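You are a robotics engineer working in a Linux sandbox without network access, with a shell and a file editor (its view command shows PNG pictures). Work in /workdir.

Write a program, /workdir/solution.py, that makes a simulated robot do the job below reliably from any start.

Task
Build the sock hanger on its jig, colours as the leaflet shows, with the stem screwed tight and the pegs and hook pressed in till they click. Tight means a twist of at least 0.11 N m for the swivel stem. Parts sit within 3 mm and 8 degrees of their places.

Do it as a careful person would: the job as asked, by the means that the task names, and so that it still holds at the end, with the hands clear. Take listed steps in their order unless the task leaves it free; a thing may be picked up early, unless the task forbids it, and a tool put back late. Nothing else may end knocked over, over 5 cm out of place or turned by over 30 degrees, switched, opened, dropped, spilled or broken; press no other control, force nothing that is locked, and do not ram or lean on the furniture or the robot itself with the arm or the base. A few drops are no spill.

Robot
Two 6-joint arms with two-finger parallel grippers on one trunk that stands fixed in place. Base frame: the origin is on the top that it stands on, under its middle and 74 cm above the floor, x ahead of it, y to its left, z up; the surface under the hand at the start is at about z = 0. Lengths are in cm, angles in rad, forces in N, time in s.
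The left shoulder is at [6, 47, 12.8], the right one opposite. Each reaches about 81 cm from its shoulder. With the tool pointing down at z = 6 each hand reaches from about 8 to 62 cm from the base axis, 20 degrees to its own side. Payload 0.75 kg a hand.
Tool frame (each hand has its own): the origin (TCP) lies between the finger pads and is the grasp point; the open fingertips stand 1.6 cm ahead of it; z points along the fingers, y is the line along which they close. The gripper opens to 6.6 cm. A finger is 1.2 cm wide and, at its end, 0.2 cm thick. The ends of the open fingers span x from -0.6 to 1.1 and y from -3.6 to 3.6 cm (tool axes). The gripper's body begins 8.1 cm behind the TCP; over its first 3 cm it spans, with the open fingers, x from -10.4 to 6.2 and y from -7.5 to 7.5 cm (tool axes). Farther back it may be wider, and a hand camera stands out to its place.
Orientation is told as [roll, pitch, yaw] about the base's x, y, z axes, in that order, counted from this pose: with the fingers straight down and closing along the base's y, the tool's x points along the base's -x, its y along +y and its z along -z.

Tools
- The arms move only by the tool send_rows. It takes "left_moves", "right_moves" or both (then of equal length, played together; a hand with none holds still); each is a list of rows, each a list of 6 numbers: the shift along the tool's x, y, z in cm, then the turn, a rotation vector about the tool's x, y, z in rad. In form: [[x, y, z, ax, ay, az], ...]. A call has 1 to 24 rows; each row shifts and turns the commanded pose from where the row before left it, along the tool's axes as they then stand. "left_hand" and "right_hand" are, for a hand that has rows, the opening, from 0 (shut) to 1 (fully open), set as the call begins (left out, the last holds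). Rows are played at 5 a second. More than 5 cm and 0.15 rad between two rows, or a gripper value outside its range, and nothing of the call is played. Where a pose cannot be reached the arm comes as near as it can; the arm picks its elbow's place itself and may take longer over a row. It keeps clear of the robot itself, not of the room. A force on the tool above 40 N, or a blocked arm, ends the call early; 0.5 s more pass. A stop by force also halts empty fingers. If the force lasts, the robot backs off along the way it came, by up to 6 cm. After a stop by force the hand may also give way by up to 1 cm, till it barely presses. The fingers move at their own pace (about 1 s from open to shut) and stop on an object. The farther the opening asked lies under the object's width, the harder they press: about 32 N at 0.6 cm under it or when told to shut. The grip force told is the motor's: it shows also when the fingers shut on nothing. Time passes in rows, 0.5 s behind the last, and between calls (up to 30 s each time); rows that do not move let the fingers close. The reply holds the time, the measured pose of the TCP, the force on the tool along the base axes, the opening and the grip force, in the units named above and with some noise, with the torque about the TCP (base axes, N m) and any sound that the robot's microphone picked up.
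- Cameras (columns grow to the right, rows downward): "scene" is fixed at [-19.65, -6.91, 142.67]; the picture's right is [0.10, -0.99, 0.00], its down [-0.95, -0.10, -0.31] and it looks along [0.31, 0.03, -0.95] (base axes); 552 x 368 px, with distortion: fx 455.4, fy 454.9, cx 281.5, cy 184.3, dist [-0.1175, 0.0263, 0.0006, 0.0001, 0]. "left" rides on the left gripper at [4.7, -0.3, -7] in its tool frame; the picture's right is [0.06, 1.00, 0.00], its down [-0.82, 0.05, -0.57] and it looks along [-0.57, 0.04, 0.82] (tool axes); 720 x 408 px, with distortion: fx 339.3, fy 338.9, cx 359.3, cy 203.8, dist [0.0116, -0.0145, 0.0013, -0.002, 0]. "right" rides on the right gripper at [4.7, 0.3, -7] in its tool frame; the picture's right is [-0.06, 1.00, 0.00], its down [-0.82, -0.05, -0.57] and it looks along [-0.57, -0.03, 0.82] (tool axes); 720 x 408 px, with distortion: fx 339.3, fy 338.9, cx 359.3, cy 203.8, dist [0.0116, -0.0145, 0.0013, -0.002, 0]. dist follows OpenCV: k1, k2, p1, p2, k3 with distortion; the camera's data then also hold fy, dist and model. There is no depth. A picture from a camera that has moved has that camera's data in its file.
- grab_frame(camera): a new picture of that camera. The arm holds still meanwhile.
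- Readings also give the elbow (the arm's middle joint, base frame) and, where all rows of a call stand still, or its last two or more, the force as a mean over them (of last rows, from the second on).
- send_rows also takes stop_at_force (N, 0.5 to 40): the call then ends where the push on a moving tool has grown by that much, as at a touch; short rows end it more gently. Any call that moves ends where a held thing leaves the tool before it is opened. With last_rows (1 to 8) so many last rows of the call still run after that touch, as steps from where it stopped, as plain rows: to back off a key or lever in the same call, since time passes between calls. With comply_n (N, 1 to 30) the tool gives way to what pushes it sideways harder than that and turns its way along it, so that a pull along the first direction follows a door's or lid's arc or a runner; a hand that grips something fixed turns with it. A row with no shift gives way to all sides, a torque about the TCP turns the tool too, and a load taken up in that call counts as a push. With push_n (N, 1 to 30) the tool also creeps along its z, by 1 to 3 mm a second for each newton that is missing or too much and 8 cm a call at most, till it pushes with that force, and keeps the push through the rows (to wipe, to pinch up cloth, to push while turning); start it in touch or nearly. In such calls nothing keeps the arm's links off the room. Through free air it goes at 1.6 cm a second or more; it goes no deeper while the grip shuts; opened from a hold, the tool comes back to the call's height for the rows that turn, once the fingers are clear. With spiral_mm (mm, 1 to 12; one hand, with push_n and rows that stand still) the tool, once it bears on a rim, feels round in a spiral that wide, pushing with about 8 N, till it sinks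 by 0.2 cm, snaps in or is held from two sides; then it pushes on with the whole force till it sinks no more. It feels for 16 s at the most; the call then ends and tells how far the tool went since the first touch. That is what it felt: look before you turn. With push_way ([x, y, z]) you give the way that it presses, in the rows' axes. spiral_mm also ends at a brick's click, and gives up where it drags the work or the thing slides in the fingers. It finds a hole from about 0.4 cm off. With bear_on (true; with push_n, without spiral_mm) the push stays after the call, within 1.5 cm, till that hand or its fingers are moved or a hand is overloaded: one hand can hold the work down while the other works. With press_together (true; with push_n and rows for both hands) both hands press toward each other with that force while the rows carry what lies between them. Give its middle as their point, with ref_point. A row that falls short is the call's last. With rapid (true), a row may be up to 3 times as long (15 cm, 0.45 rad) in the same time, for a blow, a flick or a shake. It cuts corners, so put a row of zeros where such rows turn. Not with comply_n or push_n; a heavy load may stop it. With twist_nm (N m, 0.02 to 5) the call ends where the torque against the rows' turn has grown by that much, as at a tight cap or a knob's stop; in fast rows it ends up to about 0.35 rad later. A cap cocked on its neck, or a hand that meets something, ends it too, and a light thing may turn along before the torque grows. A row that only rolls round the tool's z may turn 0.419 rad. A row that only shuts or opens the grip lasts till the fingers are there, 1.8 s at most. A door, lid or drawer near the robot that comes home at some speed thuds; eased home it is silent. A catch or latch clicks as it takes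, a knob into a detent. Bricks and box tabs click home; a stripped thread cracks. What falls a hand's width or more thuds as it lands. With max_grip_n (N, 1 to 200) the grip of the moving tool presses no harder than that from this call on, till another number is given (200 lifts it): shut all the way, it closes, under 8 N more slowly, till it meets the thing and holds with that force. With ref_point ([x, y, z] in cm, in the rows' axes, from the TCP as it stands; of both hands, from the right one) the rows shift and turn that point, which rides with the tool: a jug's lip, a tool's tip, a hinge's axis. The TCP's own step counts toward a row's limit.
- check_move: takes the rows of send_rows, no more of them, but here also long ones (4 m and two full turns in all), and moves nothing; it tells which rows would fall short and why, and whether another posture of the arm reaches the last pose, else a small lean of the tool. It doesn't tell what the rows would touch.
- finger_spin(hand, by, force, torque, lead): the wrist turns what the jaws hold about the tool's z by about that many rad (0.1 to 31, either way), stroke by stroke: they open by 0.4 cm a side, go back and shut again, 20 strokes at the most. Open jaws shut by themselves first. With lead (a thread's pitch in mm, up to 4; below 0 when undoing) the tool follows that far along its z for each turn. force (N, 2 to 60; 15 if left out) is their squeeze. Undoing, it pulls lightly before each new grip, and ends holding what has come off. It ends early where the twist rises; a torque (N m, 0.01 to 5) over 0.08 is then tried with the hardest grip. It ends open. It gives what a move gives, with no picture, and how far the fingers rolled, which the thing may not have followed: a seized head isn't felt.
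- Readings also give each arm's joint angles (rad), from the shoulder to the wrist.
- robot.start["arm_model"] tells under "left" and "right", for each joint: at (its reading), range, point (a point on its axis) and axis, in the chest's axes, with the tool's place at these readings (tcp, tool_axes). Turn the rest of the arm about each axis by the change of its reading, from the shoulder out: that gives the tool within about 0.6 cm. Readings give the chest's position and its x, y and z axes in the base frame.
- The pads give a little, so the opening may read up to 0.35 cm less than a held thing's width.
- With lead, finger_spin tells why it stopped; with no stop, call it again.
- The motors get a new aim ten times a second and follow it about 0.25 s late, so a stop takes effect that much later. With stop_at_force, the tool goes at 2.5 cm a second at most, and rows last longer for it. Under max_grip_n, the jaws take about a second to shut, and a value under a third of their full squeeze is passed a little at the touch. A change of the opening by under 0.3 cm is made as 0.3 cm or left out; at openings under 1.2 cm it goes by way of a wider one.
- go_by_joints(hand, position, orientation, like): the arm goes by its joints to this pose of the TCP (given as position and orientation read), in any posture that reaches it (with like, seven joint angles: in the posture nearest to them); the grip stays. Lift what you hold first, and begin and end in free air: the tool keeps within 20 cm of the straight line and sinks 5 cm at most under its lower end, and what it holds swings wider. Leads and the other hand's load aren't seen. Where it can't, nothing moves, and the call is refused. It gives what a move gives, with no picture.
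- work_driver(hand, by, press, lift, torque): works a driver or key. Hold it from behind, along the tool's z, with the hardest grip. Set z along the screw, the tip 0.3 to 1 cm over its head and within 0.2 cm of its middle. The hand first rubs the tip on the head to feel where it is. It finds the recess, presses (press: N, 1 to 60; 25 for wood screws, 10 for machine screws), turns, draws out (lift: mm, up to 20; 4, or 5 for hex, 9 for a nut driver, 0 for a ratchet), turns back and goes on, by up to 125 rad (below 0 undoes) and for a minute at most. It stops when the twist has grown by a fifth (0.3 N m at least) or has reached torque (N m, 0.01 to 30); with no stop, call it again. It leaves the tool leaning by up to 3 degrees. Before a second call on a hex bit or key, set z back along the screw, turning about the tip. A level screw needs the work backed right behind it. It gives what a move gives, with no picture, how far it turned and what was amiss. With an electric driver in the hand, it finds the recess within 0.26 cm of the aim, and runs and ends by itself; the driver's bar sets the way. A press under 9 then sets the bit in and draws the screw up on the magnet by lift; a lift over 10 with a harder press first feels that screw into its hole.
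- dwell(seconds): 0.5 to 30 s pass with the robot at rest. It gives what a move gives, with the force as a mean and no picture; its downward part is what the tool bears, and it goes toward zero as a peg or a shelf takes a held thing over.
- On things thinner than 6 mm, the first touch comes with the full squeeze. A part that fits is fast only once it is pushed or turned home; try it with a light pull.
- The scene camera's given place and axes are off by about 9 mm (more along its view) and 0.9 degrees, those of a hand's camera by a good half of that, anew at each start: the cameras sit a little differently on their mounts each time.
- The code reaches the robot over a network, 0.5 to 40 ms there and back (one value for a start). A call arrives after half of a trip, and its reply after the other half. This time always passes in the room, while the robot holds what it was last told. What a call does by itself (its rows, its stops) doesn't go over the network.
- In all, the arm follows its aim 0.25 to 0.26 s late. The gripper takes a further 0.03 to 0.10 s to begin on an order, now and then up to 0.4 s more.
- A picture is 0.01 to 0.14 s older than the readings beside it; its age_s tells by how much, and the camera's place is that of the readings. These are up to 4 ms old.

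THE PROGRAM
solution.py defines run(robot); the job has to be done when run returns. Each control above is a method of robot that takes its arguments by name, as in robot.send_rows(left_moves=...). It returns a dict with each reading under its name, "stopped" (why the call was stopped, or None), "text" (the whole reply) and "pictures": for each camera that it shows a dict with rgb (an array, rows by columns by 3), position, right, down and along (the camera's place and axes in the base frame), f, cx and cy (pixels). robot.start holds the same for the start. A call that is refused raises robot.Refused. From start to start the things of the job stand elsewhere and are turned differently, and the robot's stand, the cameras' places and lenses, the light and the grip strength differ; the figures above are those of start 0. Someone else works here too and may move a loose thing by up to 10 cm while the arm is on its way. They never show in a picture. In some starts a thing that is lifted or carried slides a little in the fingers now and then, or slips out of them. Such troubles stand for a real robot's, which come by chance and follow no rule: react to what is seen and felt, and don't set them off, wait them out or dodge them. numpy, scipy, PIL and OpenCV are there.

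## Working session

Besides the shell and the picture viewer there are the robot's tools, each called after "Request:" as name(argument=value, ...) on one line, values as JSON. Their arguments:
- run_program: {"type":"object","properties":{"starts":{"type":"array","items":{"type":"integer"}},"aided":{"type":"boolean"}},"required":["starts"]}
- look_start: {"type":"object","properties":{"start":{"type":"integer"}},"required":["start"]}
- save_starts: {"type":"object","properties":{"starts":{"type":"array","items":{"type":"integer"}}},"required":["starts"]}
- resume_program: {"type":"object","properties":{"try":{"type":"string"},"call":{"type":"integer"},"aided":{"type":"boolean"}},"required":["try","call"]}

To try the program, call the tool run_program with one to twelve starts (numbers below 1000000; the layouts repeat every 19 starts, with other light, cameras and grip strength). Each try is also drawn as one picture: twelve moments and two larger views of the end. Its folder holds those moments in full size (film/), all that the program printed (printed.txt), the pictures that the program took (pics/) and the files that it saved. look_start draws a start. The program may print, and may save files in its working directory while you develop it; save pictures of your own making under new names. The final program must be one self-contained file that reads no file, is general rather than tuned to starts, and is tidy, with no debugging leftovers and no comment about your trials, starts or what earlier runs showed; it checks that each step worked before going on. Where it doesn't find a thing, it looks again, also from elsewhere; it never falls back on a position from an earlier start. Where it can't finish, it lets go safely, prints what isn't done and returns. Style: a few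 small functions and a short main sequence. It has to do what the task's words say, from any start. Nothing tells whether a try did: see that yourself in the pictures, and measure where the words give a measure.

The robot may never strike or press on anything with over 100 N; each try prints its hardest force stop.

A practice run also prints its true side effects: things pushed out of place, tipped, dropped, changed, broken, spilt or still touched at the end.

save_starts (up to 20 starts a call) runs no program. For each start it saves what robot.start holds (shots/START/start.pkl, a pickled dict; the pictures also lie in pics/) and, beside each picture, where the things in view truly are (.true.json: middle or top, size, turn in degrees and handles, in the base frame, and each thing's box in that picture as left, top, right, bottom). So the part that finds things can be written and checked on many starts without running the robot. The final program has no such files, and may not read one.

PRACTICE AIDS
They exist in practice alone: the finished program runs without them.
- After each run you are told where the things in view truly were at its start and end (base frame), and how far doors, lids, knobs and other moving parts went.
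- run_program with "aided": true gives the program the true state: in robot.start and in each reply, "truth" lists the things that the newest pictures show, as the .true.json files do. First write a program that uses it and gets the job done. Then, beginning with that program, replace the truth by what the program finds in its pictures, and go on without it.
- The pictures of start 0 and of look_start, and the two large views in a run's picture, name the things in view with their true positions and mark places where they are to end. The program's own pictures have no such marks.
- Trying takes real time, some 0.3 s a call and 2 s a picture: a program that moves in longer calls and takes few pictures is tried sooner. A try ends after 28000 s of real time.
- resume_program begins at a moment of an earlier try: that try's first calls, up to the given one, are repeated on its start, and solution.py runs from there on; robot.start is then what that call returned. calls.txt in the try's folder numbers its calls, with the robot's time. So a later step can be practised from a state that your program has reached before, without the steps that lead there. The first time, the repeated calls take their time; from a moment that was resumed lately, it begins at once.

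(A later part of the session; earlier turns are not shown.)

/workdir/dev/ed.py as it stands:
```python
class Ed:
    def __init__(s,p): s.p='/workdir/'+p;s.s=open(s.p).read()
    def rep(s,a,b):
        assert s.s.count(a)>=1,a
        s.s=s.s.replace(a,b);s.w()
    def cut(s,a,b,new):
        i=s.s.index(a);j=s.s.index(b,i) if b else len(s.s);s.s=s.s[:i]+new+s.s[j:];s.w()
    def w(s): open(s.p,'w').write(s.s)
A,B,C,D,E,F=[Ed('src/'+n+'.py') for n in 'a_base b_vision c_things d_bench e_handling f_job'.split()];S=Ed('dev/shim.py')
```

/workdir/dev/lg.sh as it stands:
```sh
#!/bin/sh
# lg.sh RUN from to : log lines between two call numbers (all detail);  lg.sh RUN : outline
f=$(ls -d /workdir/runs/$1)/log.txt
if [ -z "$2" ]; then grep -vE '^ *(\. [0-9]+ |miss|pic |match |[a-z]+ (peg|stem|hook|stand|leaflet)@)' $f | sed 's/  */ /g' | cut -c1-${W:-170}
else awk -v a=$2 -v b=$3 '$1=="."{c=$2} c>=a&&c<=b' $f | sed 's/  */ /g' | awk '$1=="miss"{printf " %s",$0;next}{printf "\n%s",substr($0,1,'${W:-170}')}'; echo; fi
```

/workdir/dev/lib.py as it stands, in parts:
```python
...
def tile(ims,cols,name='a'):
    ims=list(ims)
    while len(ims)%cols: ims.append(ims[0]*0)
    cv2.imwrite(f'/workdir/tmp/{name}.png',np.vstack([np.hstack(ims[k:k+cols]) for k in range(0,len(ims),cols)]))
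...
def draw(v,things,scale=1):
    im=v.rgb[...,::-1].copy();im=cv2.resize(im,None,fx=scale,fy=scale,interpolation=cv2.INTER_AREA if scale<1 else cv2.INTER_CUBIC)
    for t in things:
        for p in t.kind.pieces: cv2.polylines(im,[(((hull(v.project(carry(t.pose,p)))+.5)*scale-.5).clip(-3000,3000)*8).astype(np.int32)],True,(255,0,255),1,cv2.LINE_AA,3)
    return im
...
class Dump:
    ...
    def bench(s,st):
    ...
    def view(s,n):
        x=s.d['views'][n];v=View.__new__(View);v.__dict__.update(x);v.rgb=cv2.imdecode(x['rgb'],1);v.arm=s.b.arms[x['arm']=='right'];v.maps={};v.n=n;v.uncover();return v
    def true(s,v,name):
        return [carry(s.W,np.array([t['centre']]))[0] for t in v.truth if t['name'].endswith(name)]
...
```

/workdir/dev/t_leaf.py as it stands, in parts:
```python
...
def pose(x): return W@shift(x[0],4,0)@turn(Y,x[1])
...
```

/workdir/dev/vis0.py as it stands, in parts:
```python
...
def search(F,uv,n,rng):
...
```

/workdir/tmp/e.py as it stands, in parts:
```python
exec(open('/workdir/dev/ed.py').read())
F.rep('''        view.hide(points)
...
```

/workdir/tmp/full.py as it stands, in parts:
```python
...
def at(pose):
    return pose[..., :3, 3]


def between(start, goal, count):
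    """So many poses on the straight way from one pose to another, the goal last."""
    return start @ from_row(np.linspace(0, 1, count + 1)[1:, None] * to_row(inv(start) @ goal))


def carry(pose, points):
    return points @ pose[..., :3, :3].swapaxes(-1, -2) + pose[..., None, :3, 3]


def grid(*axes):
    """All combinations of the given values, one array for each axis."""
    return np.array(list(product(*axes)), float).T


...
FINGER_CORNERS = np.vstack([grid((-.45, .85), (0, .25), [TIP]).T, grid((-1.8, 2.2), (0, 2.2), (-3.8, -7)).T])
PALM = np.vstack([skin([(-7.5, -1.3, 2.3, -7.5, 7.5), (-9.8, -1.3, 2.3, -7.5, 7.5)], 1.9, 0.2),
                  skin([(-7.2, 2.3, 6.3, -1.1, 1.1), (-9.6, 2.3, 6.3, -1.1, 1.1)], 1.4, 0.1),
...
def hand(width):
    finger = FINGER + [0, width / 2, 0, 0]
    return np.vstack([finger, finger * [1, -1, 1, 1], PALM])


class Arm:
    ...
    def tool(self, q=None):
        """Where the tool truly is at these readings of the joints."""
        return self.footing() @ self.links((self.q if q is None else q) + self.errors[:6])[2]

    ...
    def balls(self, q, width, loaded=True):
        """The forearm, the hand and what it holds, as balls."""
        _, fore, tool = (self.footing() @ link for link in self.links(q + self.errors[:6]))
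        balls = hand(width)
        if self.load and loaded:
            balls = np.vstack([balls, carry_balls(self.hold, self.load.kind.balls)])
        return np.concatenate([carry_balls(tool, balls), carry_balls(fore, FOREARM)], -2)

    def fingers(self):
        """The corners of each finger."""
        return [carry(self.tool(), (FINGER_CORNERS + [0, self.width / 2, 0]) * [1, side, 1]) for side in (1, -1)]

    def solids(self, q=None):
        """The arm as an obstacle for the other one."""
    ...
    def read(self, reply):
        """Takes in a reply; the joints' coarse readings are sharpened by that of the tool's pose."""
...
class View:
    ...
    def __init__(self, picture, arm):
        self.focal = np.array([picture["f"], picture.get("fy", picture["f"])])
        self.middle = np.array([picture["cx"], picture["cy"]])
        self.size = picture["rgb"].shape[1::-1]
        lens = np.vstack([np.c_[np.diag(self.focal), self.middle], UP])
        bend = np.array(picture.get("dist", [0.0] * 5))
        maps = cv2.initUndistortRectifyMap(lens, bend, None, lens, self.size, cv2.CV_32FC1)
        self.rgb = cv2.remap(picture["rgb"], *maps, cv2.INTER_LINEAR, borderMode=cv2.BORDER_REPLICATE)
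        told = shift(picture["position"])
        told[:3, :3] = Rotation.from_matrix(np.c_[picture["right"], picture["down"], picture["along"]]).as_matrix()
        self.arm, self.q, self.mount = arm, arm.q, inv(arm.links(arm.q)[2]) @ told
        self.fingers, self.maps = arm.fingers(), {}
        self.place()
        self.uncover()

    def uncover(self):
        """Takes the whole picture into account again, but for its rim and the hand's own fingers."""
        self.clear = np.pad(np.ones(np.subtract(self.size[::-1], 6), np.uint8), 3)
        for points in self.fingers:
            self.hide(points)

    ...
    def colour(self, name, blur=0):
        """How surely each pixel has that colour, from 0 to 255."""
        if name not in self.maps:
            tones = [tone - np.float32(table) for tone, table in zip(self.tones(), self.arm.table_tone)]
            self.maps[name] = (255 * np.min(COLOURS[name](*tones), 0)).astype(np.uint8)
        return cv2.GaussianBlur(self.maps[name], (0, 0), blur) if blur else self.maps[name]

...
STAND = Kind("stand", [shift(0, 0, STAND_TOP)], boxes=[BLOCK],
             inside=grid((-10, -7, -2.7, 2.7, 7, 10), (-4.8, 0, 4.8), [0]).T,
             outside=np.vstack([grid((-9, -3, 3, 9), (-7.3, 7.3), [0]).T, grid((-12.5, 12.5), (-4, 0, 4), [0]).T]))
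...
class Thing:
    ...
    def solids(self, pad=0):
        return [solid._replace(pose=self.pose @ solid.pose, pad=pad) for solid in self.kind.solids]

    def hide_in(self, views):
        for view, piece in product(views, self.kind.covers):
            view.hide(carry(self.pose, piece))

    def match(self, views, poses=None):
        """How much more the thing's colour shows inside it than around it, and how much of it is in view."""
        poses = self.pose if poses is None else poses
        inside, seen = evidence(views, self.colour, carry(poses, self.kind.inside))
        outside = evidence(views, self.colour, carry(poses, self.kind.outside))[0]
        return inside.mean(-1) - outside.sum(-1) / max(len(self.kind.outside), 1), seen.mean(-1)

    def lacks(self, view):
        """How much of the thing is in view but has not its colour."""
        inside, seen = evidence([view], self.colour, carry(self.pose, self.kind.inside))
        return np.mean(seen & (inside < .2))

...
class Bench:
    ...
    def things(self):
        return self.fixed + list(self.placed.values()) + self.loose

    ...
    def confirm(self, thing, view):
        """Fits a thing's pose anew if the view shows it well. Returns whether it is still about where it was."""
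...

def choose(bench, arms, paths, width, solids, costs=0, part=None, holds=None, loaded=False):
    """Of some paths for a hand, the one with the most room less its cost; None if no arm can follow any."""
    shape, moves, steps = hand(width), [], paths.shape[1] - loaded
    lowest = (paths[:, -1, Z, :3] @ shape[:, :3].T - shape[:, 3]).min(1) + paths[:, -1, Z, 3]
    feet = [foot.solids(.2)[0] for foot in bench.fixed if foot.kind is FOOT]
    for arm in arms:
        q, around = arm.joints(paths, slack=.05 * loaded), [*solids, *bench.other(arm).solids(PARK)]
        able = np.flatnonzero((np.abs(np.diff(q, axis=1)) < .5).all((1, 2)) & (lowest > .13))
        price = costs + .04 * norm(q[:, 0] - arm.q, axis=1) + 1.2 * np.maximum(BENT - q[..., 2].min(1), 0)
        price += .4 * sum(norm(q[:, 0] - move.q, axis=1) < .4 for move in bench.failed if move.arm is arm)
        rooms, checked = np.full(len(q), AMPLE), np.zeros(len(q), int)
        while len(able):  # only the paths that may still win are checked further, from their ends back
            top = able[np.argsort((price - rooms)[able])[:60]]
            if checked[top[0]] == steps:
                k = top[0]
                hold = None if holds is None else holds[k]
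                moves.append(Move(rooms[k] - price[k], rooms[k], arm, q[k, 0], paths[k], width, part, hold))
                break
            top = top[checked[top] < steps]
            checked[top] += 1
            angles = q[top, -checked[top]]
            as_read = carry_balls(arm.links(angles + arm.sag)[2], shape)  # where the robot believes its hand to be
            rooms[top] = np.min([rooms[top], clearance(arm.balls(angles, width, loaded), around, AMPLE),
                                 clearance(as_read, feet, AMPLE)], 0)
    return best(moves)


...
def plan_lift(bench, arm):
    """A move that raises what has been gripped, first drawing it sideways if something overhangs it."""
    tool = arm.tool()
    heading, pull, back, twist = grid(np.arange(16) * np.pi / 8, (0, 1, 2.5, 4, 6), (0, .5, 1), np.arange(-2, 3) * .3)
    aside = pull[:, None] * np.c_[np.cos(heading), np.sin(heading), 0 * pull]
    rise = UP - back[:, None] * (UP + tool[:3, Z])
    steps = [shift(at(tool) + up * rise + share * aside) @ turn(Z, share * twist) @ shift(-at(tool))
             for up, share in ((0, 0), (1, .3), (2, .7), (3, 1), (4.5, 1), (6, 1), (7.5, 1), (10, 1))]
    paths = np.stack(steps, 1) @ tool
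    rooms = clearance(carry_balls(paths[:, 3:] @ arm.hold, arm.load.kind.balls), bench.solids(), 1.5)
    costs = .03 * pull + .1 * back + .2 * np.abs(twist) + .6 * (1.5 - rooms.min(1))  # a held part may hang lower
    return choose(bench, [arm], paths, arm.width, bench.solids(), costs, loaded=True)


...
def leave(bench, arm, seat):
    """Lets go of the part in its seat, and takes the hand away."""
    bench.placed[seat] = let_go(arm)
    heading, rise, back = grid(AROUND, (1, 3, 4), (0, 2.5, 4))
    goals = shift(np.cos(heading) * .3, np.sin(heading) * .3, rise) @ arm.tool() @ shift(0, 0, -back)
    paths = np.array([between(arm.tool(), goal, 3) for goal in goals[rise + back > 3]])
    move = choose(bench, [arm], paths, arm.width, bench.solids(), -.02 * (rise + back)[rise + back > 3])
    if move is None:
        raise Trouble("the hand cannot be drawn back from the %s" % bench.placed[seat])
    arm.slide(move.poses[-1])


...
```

```bash
cd /workdir; cat > dev/t_fa.py <<'E'
exec(open('/workdir/dev/lib.py').read())
import re
ims=[]
for run in sys.argv[1:]:
    L=open(f'/workdir/runs/{run}/log.txt').read().split('\n');D_=Dump(run)
    for i,l in enumerate(L):
        if '!! check' in l and 'stand' in l:
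            m=[x for x in L[:i] if '> check' in x][-1];n=int(re.search(r'view(\d+)',m)[1]);ev=int(m.split()[-1])
            b=D_.bench(ev);v=D_.view(n)
            for t in b.things():
                if t.kind is STAND:
                    p=t.pose.copy();lk=t.lacks(v);mt=t.match([v]);near=norm(at(v.pose - t.pose)) < 2 * v.pose[Z, 3]
                    ok=b.confirm(t,v);T=[x for x in D_.true(v,'stand')]
                    print(run,n,'lacks %.2f'%lk,'match %.2f seen %.2f'%mt,near,ok,'moved',at(t.pose-p),'true',[x-at(p) for x in T if norm((x-at(p))[:2])<8])
                    if not ok:
                        t2=Thing(STAND,'wood',p);im=draw(v,[t2,t],.75)
                        c=cv2.resize(np.dstack([v.colour('wood')*v.clear,v.colour('wood')*v.clear,(1-v.clear)*90+v.colour('wood')*v.clear]).astype(np.uint8),None,fx=.75,fy=.75)
                        ims+=[im,c];break
                if t not in b.loose or b.confirm(t,v): t.hide_in([v])
tile(ims,4)
E
OMP_NUM_THREADS=1 python dev/t_fa.py 053_start78 053_start81 053_start85 053_start93 053_start94
```

```text
053_start78 78 lacks 0.17 match 0.00 seen 0.17 False False moved [0. 0. 0.] true []
053_start81 129 lacks 0.00 match 0.17 seen 0.17 True True moved [0. 0. 0.] true [array([-0.01,  0.03, -3.1 ])]
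053_start81 129 lacks 0.17 match 0.00 seen 0.17 False False moved [0. 0. 0.] true [array([-0.14, -0.09, -3.1 ])]
053_start85 114 lacks 0.06 match 0.10 seen 0.22 True False moved [ 0.08 -2.53  0.  ] true [array([ 0.01, -0.28, -3.1 ])]
053_start85 172 lacks 0.17 match 0.00 seen 0.17 False False moved [0. 0. 0.] true [array([-0.26,  0.08, -3.1 ])]
053_start93 100 lacks 0.00 match 0.00 seen 0.00 False True moved [0. 0. 0.] true [array([-0.17,  0.05, -3.1 ])]
053_start93 100 lacks 0.06 match 0.10 seen 0.22 True False moved [ 1.72 -0.16  0.  ] true [array([ 0.08,  0.04, -3.1 ])]
053_start93 123 lacks 0.00 match 0.00 seen 0.00 False True moved [0. 0. 0.] true [array([-0.19,  0.05, -3.1 ])]
053_start93 123 lacks 0.06 match 0.10 seen 0.22 True False moved [ 1.77 -0.17  0.  ] true [array([ 0.07,  0.04, -3.1 ])]
053_start94 52 lacks 0.00 match 0.00 seen 0.00 False True moved [0. 0. 0.] true [array([-0.05, -0.  , -3.1 ])]
053_start94 52 lacks 0.11 match 0.15 seen 0.33 True False moved [-0.04  2.44  0.  ] true [array([-0.06,  0.06, -3.1 ])]
```

View /workdir/tmp/a.png

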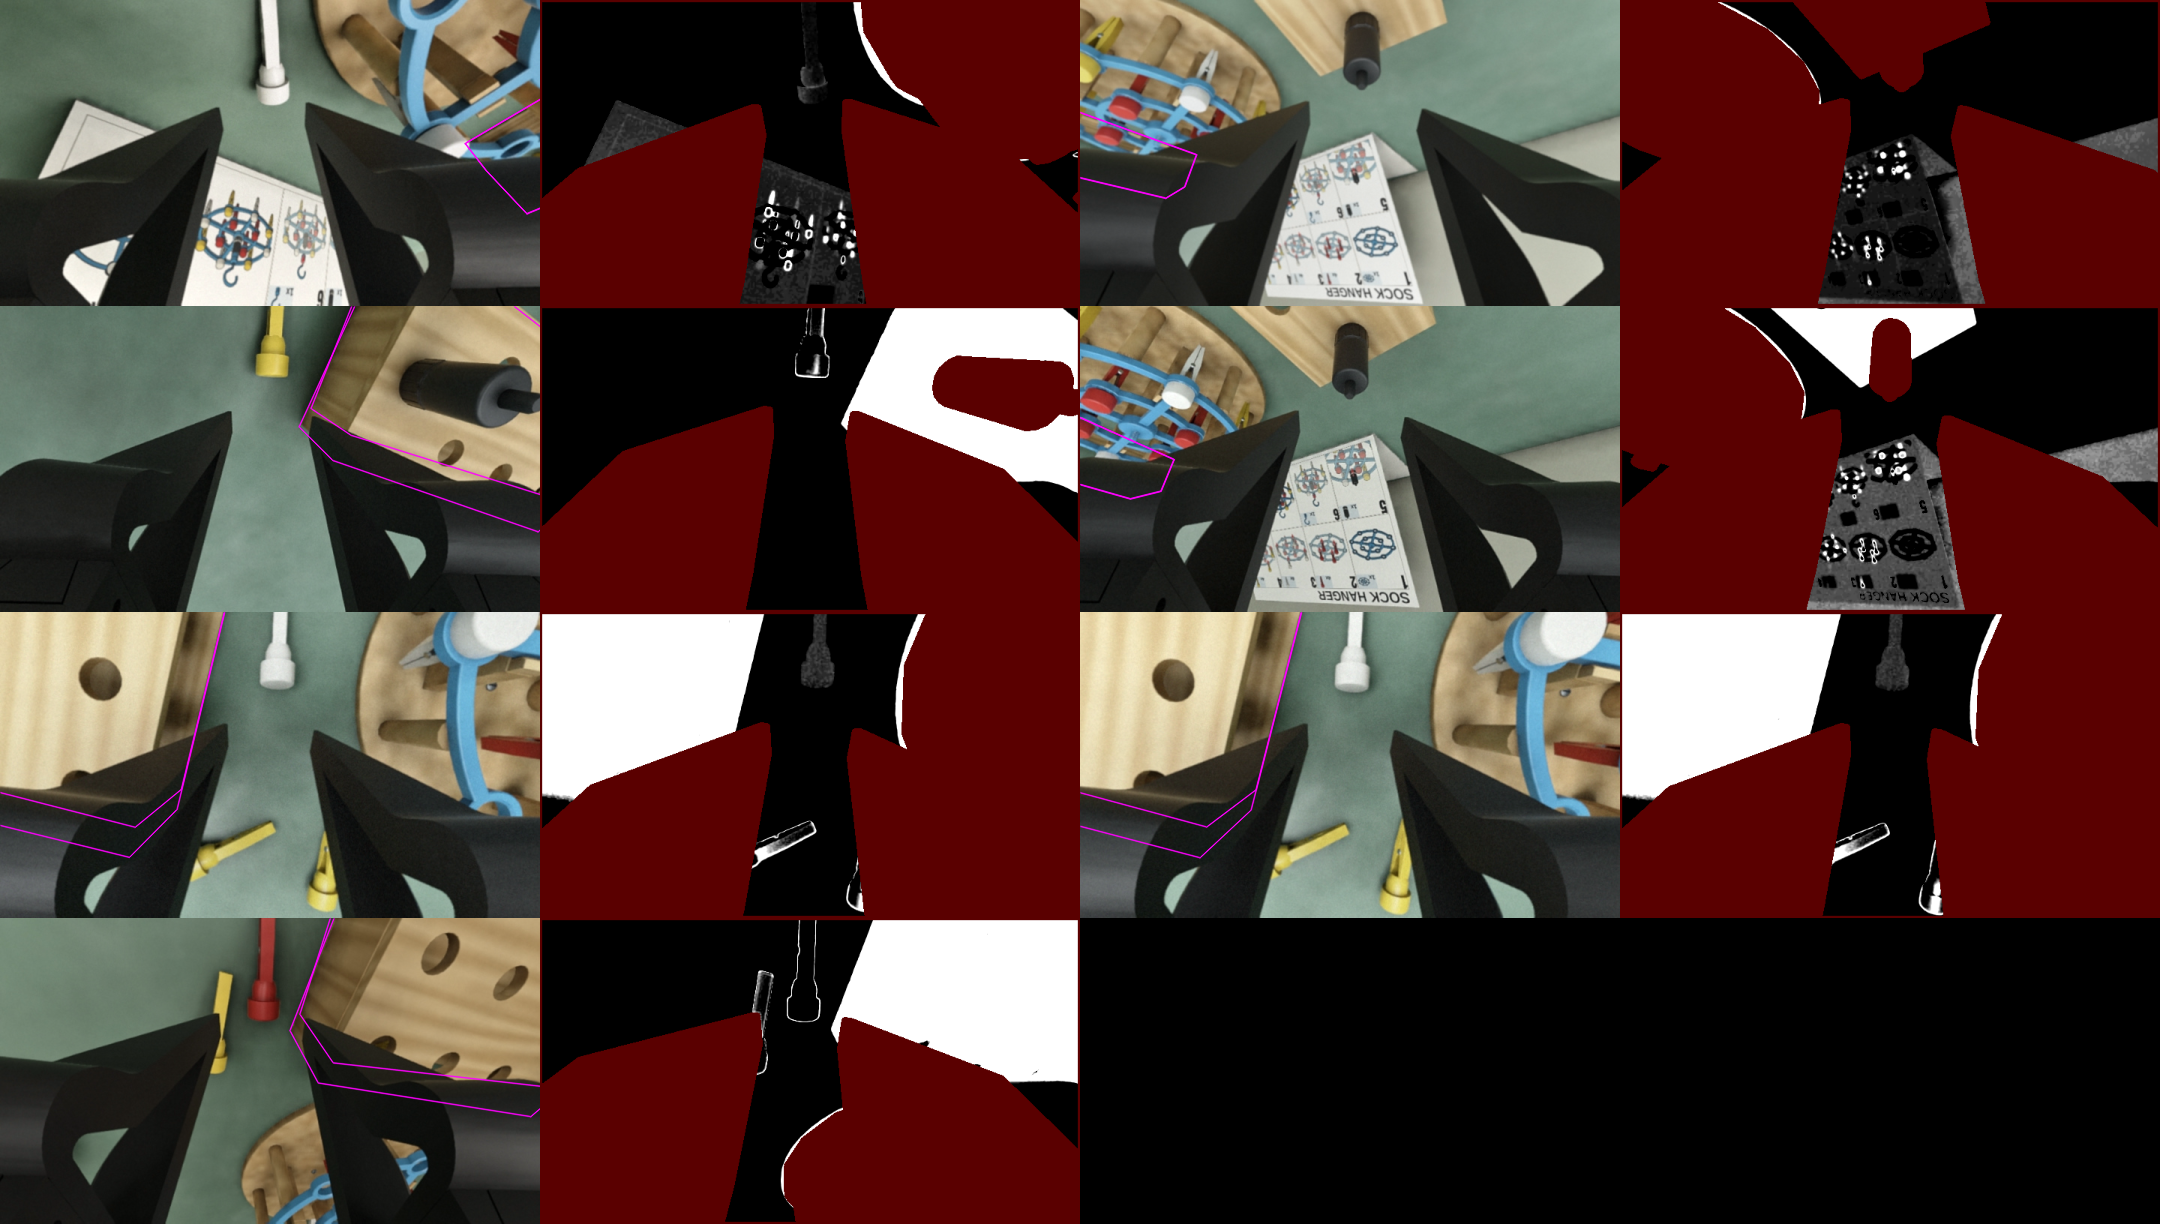

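```bash
cd /workdir; cat > dev/t_fm.py <<'E'
exec(open('/workdir/dev/lib.py').read())
ims=[]
for run,n in [('053_start78',78),('053_start81',129),('053_start85',114),('053_start93',100),('053_start94',52),('053_start94',40)]:
    D_=Dump(run);v=D_.view(n);x=D_.d['views'][n];a=v.arm;a.q=v.q;a.width=x['width'];v.fingers=a.fingers();v.uncover()
    im=(255*(v.rgb[...,::-1]/255.)**.55).astype(np.uint8).copy()
    cs,_=cv2.findContours(v.clear,cv2.RETR_LIST,cv2.CHAIN_APPROX_NONE);cv2.drawContours(im,cs,-1,(0,0,255),1)
    cv2.putText(im,'%s %.1f'%(a.side,a.width),(3,14),0,.5,(255,0,255));ims.append(im)
tile(ims,2)
E
OMP_NUM_THREADS=1 python dev/t_fm.py
```

```text
(no output)
```

View /workdir/tmp/a.png

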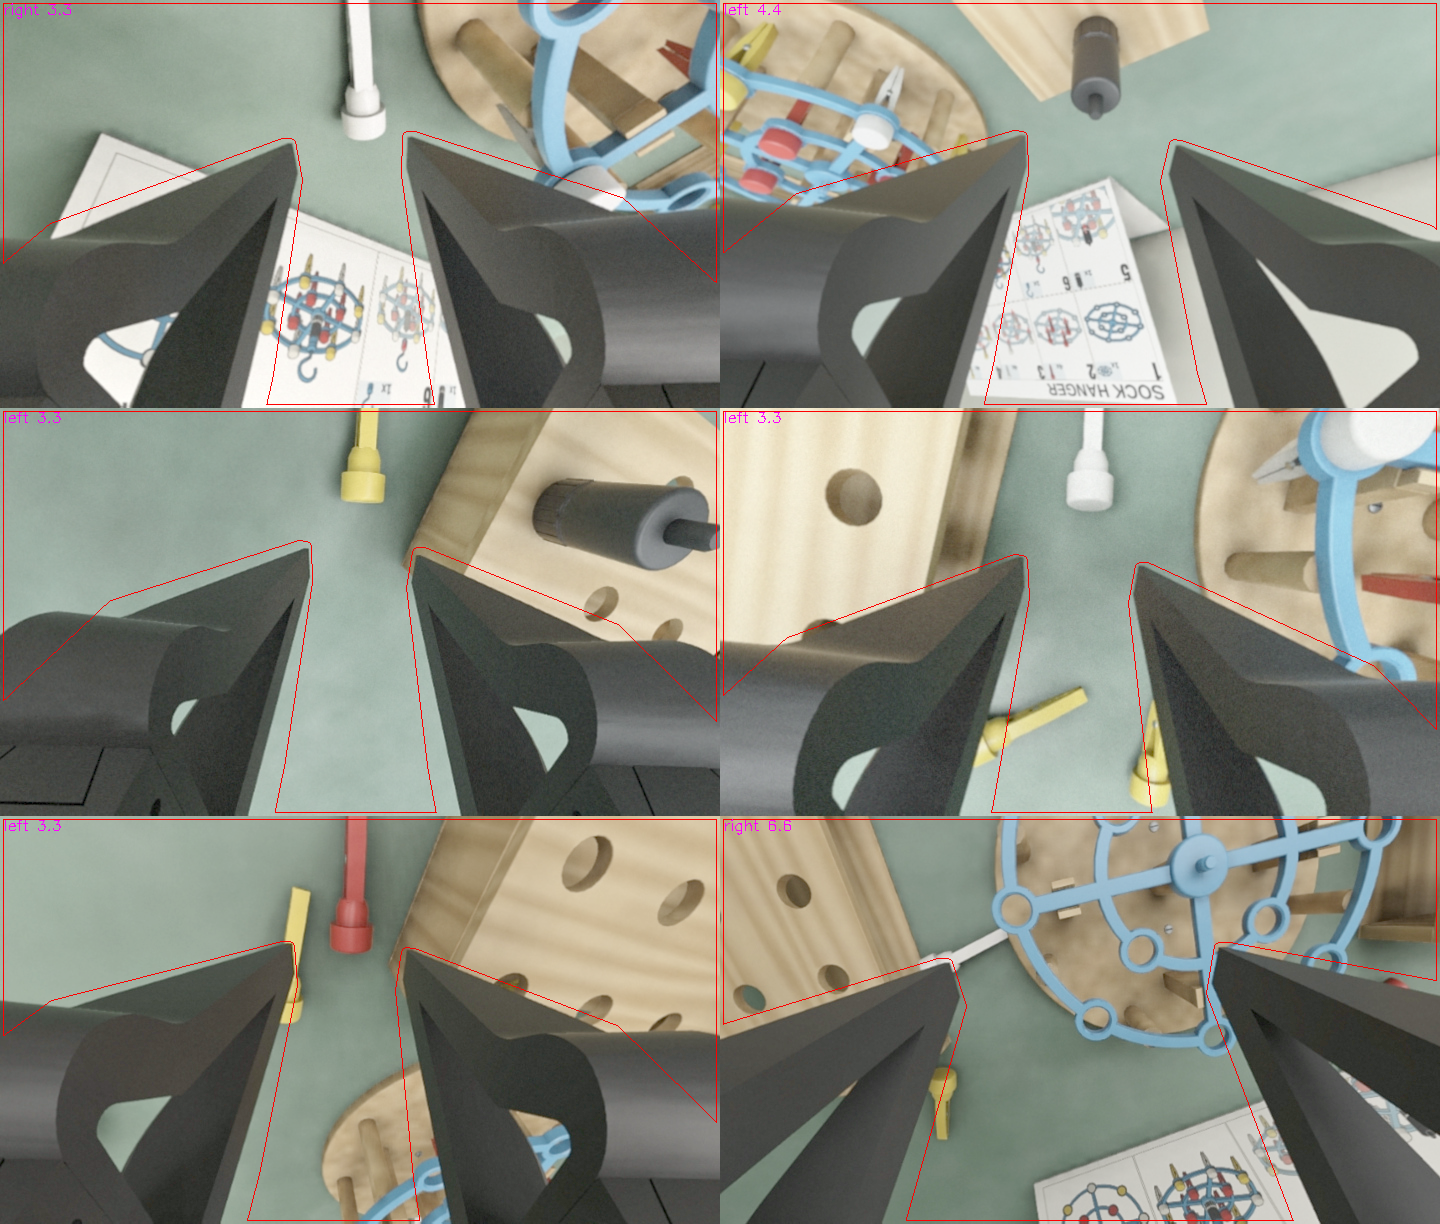

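```bash
cd /workdir; python - <<'E'
exec(open('dev/ed.py').read())
A.rep('''PALM = np.vstack(''','''KNUCKLE_CORNERS = grid((-1.8, 2.45), (1.5, 4), (-3.8, -7)).T
PALM = np.vstack(''')
A.rep('''    def fingers(self):
        """The corners of each finger."""
        return [carry(self.tool(), (FINGER_CORNERS + [0, self.width / 2, 0]) * [1, side, 1]) for side in (1, -1)]''','''    def fingers(self, corners=FINGER_CORNERS):
        """The corners of each finger."""
        return [carry(self.tool(), (corners + [0, self.width / 2, 0]) * [1, side, 1]) for side in (1, -1)]''')
B.rep('self.fingers, self.maps = arm.fingers(), {}','self.fingers, self.maps = arm.fingers() + arm.fingers(KNUCKLE_CORNERS), {}')
E
sed -i 's/v.fingers=a.fingers();/v.fingers=a.fingers()+a.fingers(KNUCKLE_CORNERS);/' dev/t_fm.py
sed -i "s/v.maps={};v.n=n;v.uncover();return v/v.maps={};v.n=n;a=v.arm;q,w=a.q,a.width;a.q,a.width=v.q,x['width'];v.fingers=a.fingers()+a.fingers(KNUCKLE_CORNERS);a.q,a.width=q,w;v.uncover();return v/" dev/lib.py
export OMP_NUM_THREADS=1; python dev/t_fa.py 053_start78 053_start81 053_start85 053_start93 053_start94 2>&1 | grep -v Traceback | head -20; python dev/t_fm.py; W=200 sh dev/lg.sh 053_start93 752 775
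```

```text
053_start78 78 lacks 0.00 match 0.00 seen 0.00 False True moved [0. 0. 0.] true []
053_start78 78 lacks 0.00 match 0.00 seen 0.00 True True moved [0. 0. 0.] true [array([-0.12,  0.03, -3.1 ])]
053_start81 129 lacks 0.00 match 0.17 seen 0.17 True True moved [0. 0. 0.] true [array([-0.01,  0.03, -3.1 ])]
053_start81 129 lacks 0.00 match 0.00 seen 0.00 False True moved [0. 0. 0.] true [array([-0.14, -0.09, -3.1 ])]
053_start85 114 lacks 0.00 match 0.10 seen 0.17 True True moved [0. 0. 0.] true [array([ 0.01, -0.28, -3.1 ])]
053_start85 114 lacks 0.00 match 0.00 seen 0.00 False True moved [0. 0. 0.] true [array([-0.17,  0.01, -3.1 ])]
053_start85 172 lacks 0.00 match 0.00 seen 0.00 False True moved [0. 0. 0.] true [array([-0.26,  0.08, -3.1 ])]
053_start85 172 lacks 0.00 match 0.22 seen 0.22 True True moved [0.02 0.03 0.  ] true [array([ 0.01, -0.04, -3.1 ])]
053_start93 100 lacks 0.00 match 0.00 seen 0.00 False True moved [0. 0. 0.] true [array([-0.17,  0.05, -3.1 ])]
053_start93 100 lacks 0.00 match 0.10 seen 0.17 True True moved [0. 0. 0.] true [array([ 0.08,  0.04, -3.1 ])]
053_start93 123 lacks 0.00 match 0.00 seen 0.00 False True moved [0. 0. 0.] true [array([-0.19,  0.05, -3.1 ])]
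053_start93 123 lacks 0.00 match 0.10 seen 0.17 True True moved [0. 0. 0.] true [array([ 0.07,  0.04, -3.1 ])]
053_start94 52 lacks 0.00 match 0.00 seen 0.00 False True moved [0. 0. 0.] true [array([-0.05, -0.  , -3.1 ])]
053_start94 52 lacks 0.00 match 0.15 seen 0.22 True True moved [-0.    0.12  0.  ] true [array([-0.06,  0.06, -3.1 ])]
  File "/workdir/dev/t_fa.py", line 20, in <module>
    tile(ims,4)
    ~~~~^^^^^^^
  File "<string>", line 12, in tile
    return _nx.concatenate(arrs, 0, dtype=dtype, casting=casting)

 . 752 1376.8 r 14 [25.37 8.47 23.54] F [0.4, 0.4, 1.2] Tz 0.02 w 2.24 33.1 q [-0.61 0.54 0.72] 
 . 753 1386.5 l 24 [15.65 22.09 39.02] F [0.0, -2.2, 1.7] Tz -0.01 w 6.58 0.0 q [-1.73 1.93 0.16] 
 . 754 1389.1 l 10 [18.15 20.21 19.45] F [-0.8, -0.3, 1.9] Tz 0.01 w 6.58 0.0 q [-1.16 1.65 0.26] 
 pic 156 left call 755 [11.46 24.56 23.15]
 . 756 1393.0 r 14 [27.77 12.77 17.15] F [-1.3, -5.7, 0.7] Tz -0.07 w 2.24 33.0 q [-0.67 0.44 0.79]   miss [-0.14 0.03 -0.37]
 < come_near view156 cpu 4.6
 > watch right view156 call 756 ev 201
 pic 157 left call 757 [11.48 24.59 23.1 ]
 < watch yellow peg@[28.14 13.38 16.5 ][0.03 0.05 1. ] hold [0.14 0. 0.96] [-0.86 0. -0.5 ] TRUE-EST [ 0.08 0.03 -0.01] tilt 4/3 cpu 0.1
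 . 758 1394.6 r 3 [28.06 12.94 17.18] F [1.3, 6.3, -0.6] Tz -0.04 w 2.24 32.7 q [-0.88 0.37 0.98]   miss [ 0.08 0.09 -0.12]
 . 759 1396.4 r 4 [28.05 12.86 16.28] F [0.3, 0.7, 1.7] Tz -0.01 w 2.24 33.3 q [-0.97 0.35 1.08]   miss [0.07 0. 0.23]
 . 760 1397.6 r 3 [27.94 12.91 16.2 ] F [0.4, 0.0, -0.1] Tz 0.05 w 2.24 33.1 q [-0.96 0.35 1.07]   miss [-0.05 0.05 0.14]
 . 761 1399.0 r 4 [27.92 12.82 14.81] F [0.3, 0.9, 1.3] Tz 0.07 w 2.24 32.8 q [-1.05 0.34 1.16]   miss [-0.06 -0.04 0.01]
 > watch right view156 [arr] call 761 ev 202
 pic 158 left call 762 [11.51 24.63 23.05]
 < watch yellow peg@[28.31 13.44 14.18][-0.01 -0.01 1. ] hold [ 0.18 -0. 0.95] [-0.86 0. -0.52] TRUE-EST [ 0.07 -0.01 0.02] tilt 1/1 cpu 0.1
 . 763 1400.8 r 5 [28.01 12.88 13.24] F [-0.3, 1.7, 1.6] Tz -0.03 w 2.24 33.6 q [-1.2 0.32 1.32]   miss [ 0.03 0.03 -0.07]
 > leave right yellow peg(-8.1,8.1) call 763 ev 203
 . 764 1402.0 r 2 [27.99 12.85 13.11] F [-0.5, -1.3, 1.4] Tz -0.05 w 3.33 0.1 q [-1.19 0.32 1.31] 
 !! leave Trouble('the hand cannot be drawn back from the yellow peg')
 !! set_in Trouble('the hand cannot be drawn back from the yellow peg')
!! mount Trouble('the hand cannot be drawn back from the yellow peg')
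> clear_hands call 764 ev 204
 . 765 1407.5 l 24 [34.87 32.88 32.9 ] F [-0.2, 0.4, -1.9] Tz 0.06 w 6.58 0.0 q [-0.13 1.44 0.03] 
 . 766 1410.6 l 13 [33.66 42.99 34.55] F [0.9, 1.1, 1.0] Tz -0.03 w 6.58 0.0 q [-0. 1.71 0.02] 
 . 767 go_by_joints
 . 768 1416.8 r 24 [ 51.43 -27.97 48.02] F [3.8, 1.9, 3.1] Tz 0.01 w 3.33 0.1 q [-0.71 0.87 1.04] 
 . 769 1419.7 r 12 [ 34.72 -41.85 35.61] F [2.9, 1.6, 3.1] Tz -0.06 w 3.33 0.1 q [-0.01 1.71 0.01] 
 . 770 go_by_joints
> mount yellow peg(-8.1,8.1) call 770 ev 205
 > inspect yellow peg(-8.1,8.1) call 770 ev 206
 . 771 1424.6 l 17 [30.74 22.34 14.45] F [0.3, -0.7, 2.0] Tz 0.04 w 6.58 0.0 q [ 0.87 1.77 -0.75] 
 pic 159 left call 772 [32.77 30.21 18.02]
 . 773 1428.4 l 16 [33.43 43.09 34.35] F [0.9, -0.2, -2.0] Tz -0.08 w 6.58 0.0 q [ 0. 1.71 -0. ] 
 . 774 1432.6 r 17 [25.24 5.06 14.06] F [-1.3, -4.1, -0.3] Tz 0.06 w 6.6 0.1 q [ 0.23 0.88 -0.12] 
 pic 160 right call 775 [22.88 -2.48 17.91]
 match yellow peg 0.81 seen 1.00
 < inspect yellow peg@[28.53 13.47 9.97][ 0.01 -0.01 1. ] TRUE-EST [ 0.02 -0.12 0.03] tilt 1/1 cpu 0.7
 > survey call 775 ev 207
```

View /workdir/tmp/a.png

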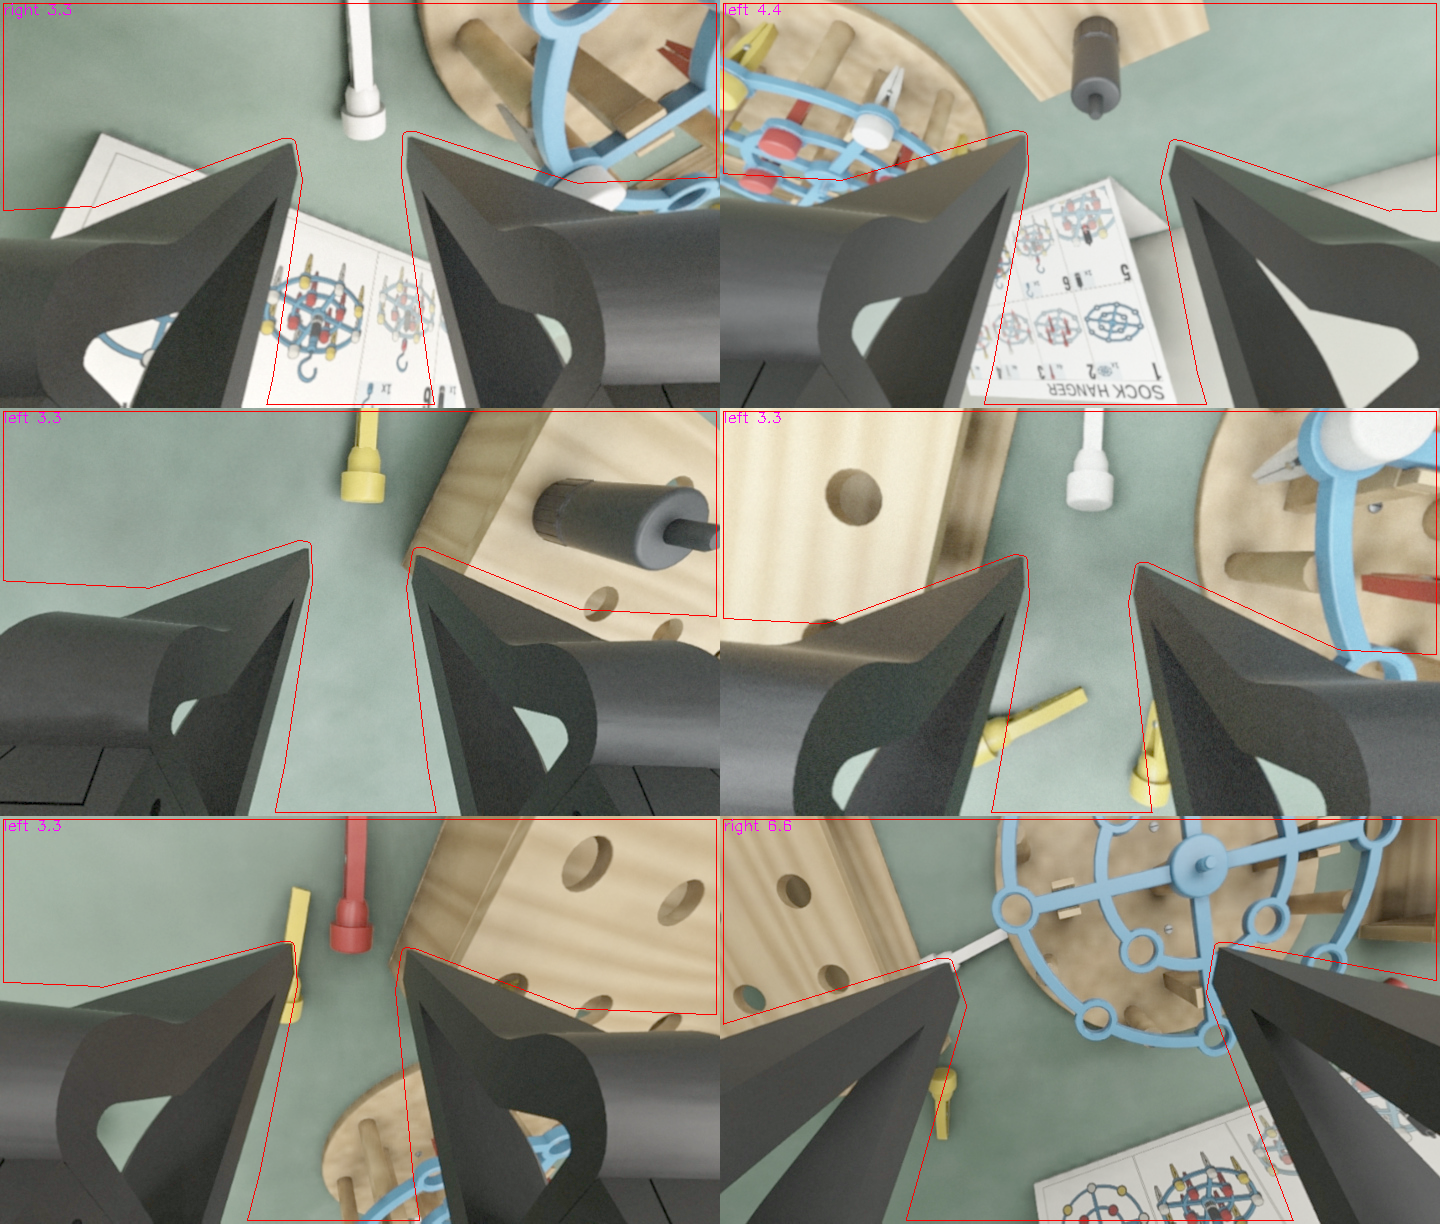

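```bash
cd /workdir; python - <<'E'
exec(open('dev/ed.py').read())
A.rep('(-1.8, 2.45), (1.5, 4)','(-1.8, 2.3), (1.5, 4)')
E.rep('''holds=None, loaded=False):
    """Of some paths for a hand, the one with the most room less its cost; None if no arm can follow any."""
    shape, moves, steps = hand(width), [], paths.shape[1] - loaded''','''holds=None, from_here=False):
    """Of some paths for a hand, the one with the most room less its cost; None if no arm can follow any.

    from_here tells that they begin where the hand is now, and that what it holds goes along.
    """
    shape, moves, steps = hand(width), [], paths.shape[1] - from_here''')
E.rep('slack=.05 * loaded','slack=.05 * from_here')
E.rep('arm.balls(angles, width, loaded)','arm.balls(angles, width, from_here)')
E.rep('costs, loaded=True)','costs, from_here=True)')
F.rep('''    paths = np.array([between(arm.tool(), goal, 3) for goal in goals[rise + back > 3]])
    move = choose(bench, [arm], paths, arm.width, bench.solids(), -.02 * (rise + back)[rise + back > 3])''','''    far = rise + back > 3
    paths = np.array([[arm.tool(), *between(arm.tool(), goal, 3)] for goal in goals[far]])
    move = choose(bench, [arm], paths, arm.width, bench.solids(), -.02 * (rise + back)[far], from_here=True)''')
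E
W=190 sh dev/lg.sh 053_start81 553 572; W=190 sh dev/lg.sh 053_start83 340 356
```

```text
 . 553 1043.3 l 5 [11.79 23.41 2.02] F [0.2, -3.1, -1.7] Tz 0.0 w 3.33 0.1 q [-0.27 0.99 -0.64]   miss [ 0.06 -0.18 -0.11]
 . 554 1044.4 l 3 [11.78 23.58 2.08] F [1.1, -2.5, -1.1] Tz 0.02 w 3.33 0.0 q [-0.27 0.99 -0.64]   miss [ 0.05 -0.02 -0.05]
 . 555 1045.6 l 2 [11.78 23.6 2.08] F [0.5, -3.9, 0.0] Tz -0.01 w 2.23 31.0 q [-0.27 0.99 -0.64] 
 > plan_lift left call 555 ev 161
 < plan_lift Move(left room 0.80 score 0.80 w2.23 to [11.78 23.6 12.08] z[ 0.22 0.23 -0.95] q[ 1.52 0.04 2.33 -0.27 0.99 -0.64] None) [ 0. 0. 10.] cpu 0.1
 . 556 1047.4 l 5 [11.68 24.06 4.05] F [-0.5, 0.6, -2.3] Tz -0.01 w 2.23 31.4 q [-0.26 1.07 -0.66]   miss [-0.1 0.47 -0.03]
 . 557 1048.7 l 4 [11.69 23.73 4.14] F [0.4, 3.8, -1.4] Tz 0.0 w 2.23 30.8 q [-0.26 1.07 -0.66]   miss [-0.09 0.13 0.06]
 . 558 1050.6 l 6 [11.6 24.22 6.66] F [-0.3, 0.5, -3.0] Tz 0.02 w 2.23 31.5 q [-0.24 1.17 -0.69]   miss [-0.18 0.62 0.07]
 . 559 1052.0 l 4 [11.67 23.74 6.68] F [-1.0, 3.6, -0.7] Tz -0.01 w 2.23 30.7 q [-0.24 1.16 -0.69]   miss [-0.11 0.14 0.1 ]
 . 560 1053.5 l 5 [11.56 24.53 12.19] F [0.0, 0.2, -2.6] Tz 0.02 w 2.23 31.9 q [-0.23 1.36 -0.74]   miss [-0.22 0.93 0.11]
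 < fetch left cpu 0.6
 > set_in left yellow peg(8.1,8.1) call 560 ev 162
 > come_near left yellow peg(8.1,8.1) call 560 ev 163
 . 561 1057.9 l 19 [40.39 8.49 25.16] F [-3.4, 3.2, -0.9] Tz -0.02 w 2.23 31.3 q [ 1.51 0.61 -1.78] 
 . 562 1062.2 r 17 [32.46 -1.49 18.77] F [-1.5, -6.4, -1.0] Tz 0.04 w 6.6 0.1 q [-0.49 1.22 0.74] 
 pic 88 right call 563 [24.64 -4.28 22.72]
 . 564 1067.3 l 19 [43.17 2.75 19.46] F [-3.2, 2.9, -0.4] Tz -0.04 w 2.23 31.4 q [ 1.72 0.49 -1.94]   miss [-0.43 -1.21 2.19]
 . 565 1069.7 l 6 [43.27 2.86 19.31] F [3.0, -1.2, -0.9] Tz -0.04 w 2.23 30.6 q [ 1.7 0.48 -1.92]   miss [-0.34 -1.11 2.04]
 . 566 1071.5 l 5 [43.39 3.05 19. ] F [4.4, -3.0, -0.7] Tz -0.08 w 2.23 30.9 q [ 1.7 0.46 -1.91]   miss [-0.22 -0.92 1.72]
 !! come_near Trouble('something is in the way of the left hand')
 !! set_in Trouble('something is in the way of the left hand')
!! mount Trouble('something is in the way of the left hand')
> clear_hands call 566 ev 164
 . 567 1072.4 l 2 [43.4 3.06 19. ] F [3.5, -2.5, -0.7] Tz -0.04 w 2.23 31.0 q [ 1.7 0.46 -1.91] 
 > lay_down left call 567 ev 165
 . 568 1078.3 r 24 [ 29.6 -41.46 44. ] F [-0.6, 1.8, 1.7] Tz -0.06 w 6.6 0.1 q [-0.05 1.83 0.16] 
 . 569 1079.7 r 4 [ 33.53 -42.58 35.38] F [0.3, 1.0, 1.8] Tz -0.06 w 6.6 0.1 q [ 0.01 1.71 -0.01] 
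 . 570 1085.3 l 24 [20.63 2.43 19.43] F [2.4, -1.9, 0.2] Tz 0.0 w 2.23 31.0 q [ 0.63 0.82 -1.73] 
 . 571 1088.0 l 11 [21.92 11.43 13.61] F [1.7, -1.2, 1.7] Tz -0.04 w 2.23 30.9 q [-0.44 1.09 -1.51] 
 . 572 1093.2 l 18 [21.12 10.82 3.14] F [-0.1, -0.5, 0.5] Tz -0.02 w 2.23 31.0 q [-0.43 0.86 -1.52]   miss [ 0.6 -1.18 -0.5 ]

 . 340 617.2 r 6 [42.32 -0.05 17.74] F [0.4, 0.2, -1.9] Tz -0.06 w 0.76 0.1 q [-0.07 1.13 -1.36]   miss [ 0.07 0.05 -0.42]
> mount white peg(0.0,11.5) call 340 ev 92
 > fetch peg white call 340 ev 93
 > plan_pick [white peg@[ 42.69 -36.44 1.25][0.97 0.21 0.13] white peg@[ 28.35 -37.03 1.25][-0.45 -0.88 0.13] white peg@[47. 0.8 1.25][-0.21 -0.97 0.13] white peg@[ 6.31 -29.81 1.25][0.71 0.
 < plan_pick [take Move(right room 0.80 score 0.90 w3.3 to [ 31.26 -43.63 2.09] z[-0.16 -0.14 -0.98] q[ 0.24 -0.08 2.06 -0.09 1.35 -0.41] white peg@[ 30.96 -43.88 1.25][0.75 0.65 0.13])] TRU
 . 341 621.8 r 19 [ 33.06 -42.18 12.26] F [2.7, 1.1, 0.0] Tz 0.05 w 3.26 0.1 q [-0.09 1.34 -0.42] 
 pic 67 right call 342 [ 30.35 -44.18 21.33]
 > check view67 call 342 ev 95
 < check [0, 4, 4] cpu 0.3
 > plan_pick [white peg@[ 42.73 -36.39 1.25][0.97 0.2 0.13] white peg@[ 28.32 -37.12 1.25][-0.44 -0.89 0.13] white peg@[47. 0.8 1.25][-0.21 -0.97 0.13] white peg@[ 6.31 -29.81 1.25][0.71 0.6
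 < plan_pick [take Move(right room 0.80 score 0.92 w3.3 to [ 6.72 -29.42 1.98] z[-0.31 -0.3 -0.9 ] q[ 1.21 -0.14 2.21 0.2 1.47 0.42] white peg@[ 6.31 -29.81 1.25][0.71 0.69 0.13])] TRUE? cpu
 . 343 624.9 r 10 [ 9.91 -26.35 11.1 ] F [2.3, 2.9, 0.6] Tz 0.02 w 3.26 0.1 q [0.19 1.46 0.41] 
 pic 68 right call 344 [ 8.92 -27.04 20.72]
 > check view68 call 344 ev 97
 < check [0, 4, 4] cpu 0.2
 > plan_pick [white peg@[ 42.73 -36.39 1.25][0.97 0.2 0.13] white peg@[ 28.32 -37.12 1.25][-0.44 -0.89 0.13] white peg@[47. 0.8 1.25][-0.21 -0.97 0.13] white peg@[ 6.31 -29.81 1.25][0.71 0.6
 < plan_pick [take Move(right room 0.80 score 0.97 w3.3 to [ 6.72 -29.42 1.98] z[-0.31 -0.3 -0.9 ] q[ 1.21 -0.14 2.21 0.2 1.47 0.42] white peg@[ 6.31 -29.81 1.25][0.71 0.69 0.13])] TRUE? cpu
 . 345 626.2 r 2 [ 9.75 -26.36 10.98] F [-0.1, -0.7, 0.7] Tz 0.09 w 3.26 0.1 q [0.2 1.47 0.42] 
 > take Move(right room 0.80 score 0.97 w3.3 to [ 6.72 -29.42 1.98] z[-0.31 -0.3 -0.9 ] q[ 1.21 -0.14 2.21 0.2 1.47 0.42] white peg@[ 6.31 -29.81 1.25][0.71 0.69 0.13]) call 345 ev 99
 . 346 628.4 r 7 [ 8.84 -27.35 7.98] F [0.7, -0.4, 1.5] Tz 0.01 w 3.26 0.1 q [0.21 1.35 0.41]   miss [0.11 0.12 0.14]
 . 347 630.2 r 6 [ 7.95 -28.19 5.52] F [0.6, 0.2, 1.0] Tz -0.02 w 3.26 0.1 q [0.22 1.25 0.41]   miss [-0.01 0.03 -0.07]
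 . 348 631.7 r 5 [ 7.27 -28.76 3.8 ] F [0.4, 1.1, 0.5] Tz -0.03 w 3.26 0.0 q [0.24 1.17 0.41]   miss [-0.07 0.06 0.02]
 . 349 633.3 r 5 [ 6.76 -29.41 2.01] F [0.3, -0.1, 1.7] Tz 0.0 w 3.26 0.1 q [0.25 1.09 0.39]   miss [0.04 0. 0.03]
 . 350 634.6 r 2 [ 6.67 -29.47 1.96] F [-0.1, -0.7, 0.8] Tz -0.05 w 0.0 26.0 q [0.25 1.09 0.39] 
 . 351 636.0 r 2 [ 6.66 -29.48 1.9 ] F [1.2, 1.3, 0.1] Tz -0.02 w 3.3 0.1 q [0.25 1.09 0.39] 
 . 352 638.1 r 8 [ 9.79 -26.68 10.82] F [0.0, -0.5, -3.1] Tz 0.02 w 3.3 0.1 q [0.19 1.46 0.42]   miss [-0.03 -0.26 -0.18]
 !! take Trouble('the fingers missed the white peg')
 !! fetch Trouble('the fingers missed the white peg')
!! mount Trouble('the fingers missed the white peg')
> clear_hands call 352 ev 100
 . 353 go_by_joints
 . 354 641.8 r 12 [ 33.37 -43.13 34.59] F [-0.6, -0.3, -2.5] Tz -0.07 w 3.3 0.1 q [ 0.01 1.71 -0.01] 
 . 355 go_by_joints
> mount white peg(0.0,11.5) call 355 ev 101
 > inspect white peg(0.0,11.5) call 355 ev 102
 . 356 646.0 l 13 [26.73 18.75 14.82] F [0.2, -0.8, 2.5] Tz 0.0 w 6.6 0.1 q [ 0.45 0.75 -0.43] 
 pic 69 left call 357 [23.17 25.78 18.96]
```

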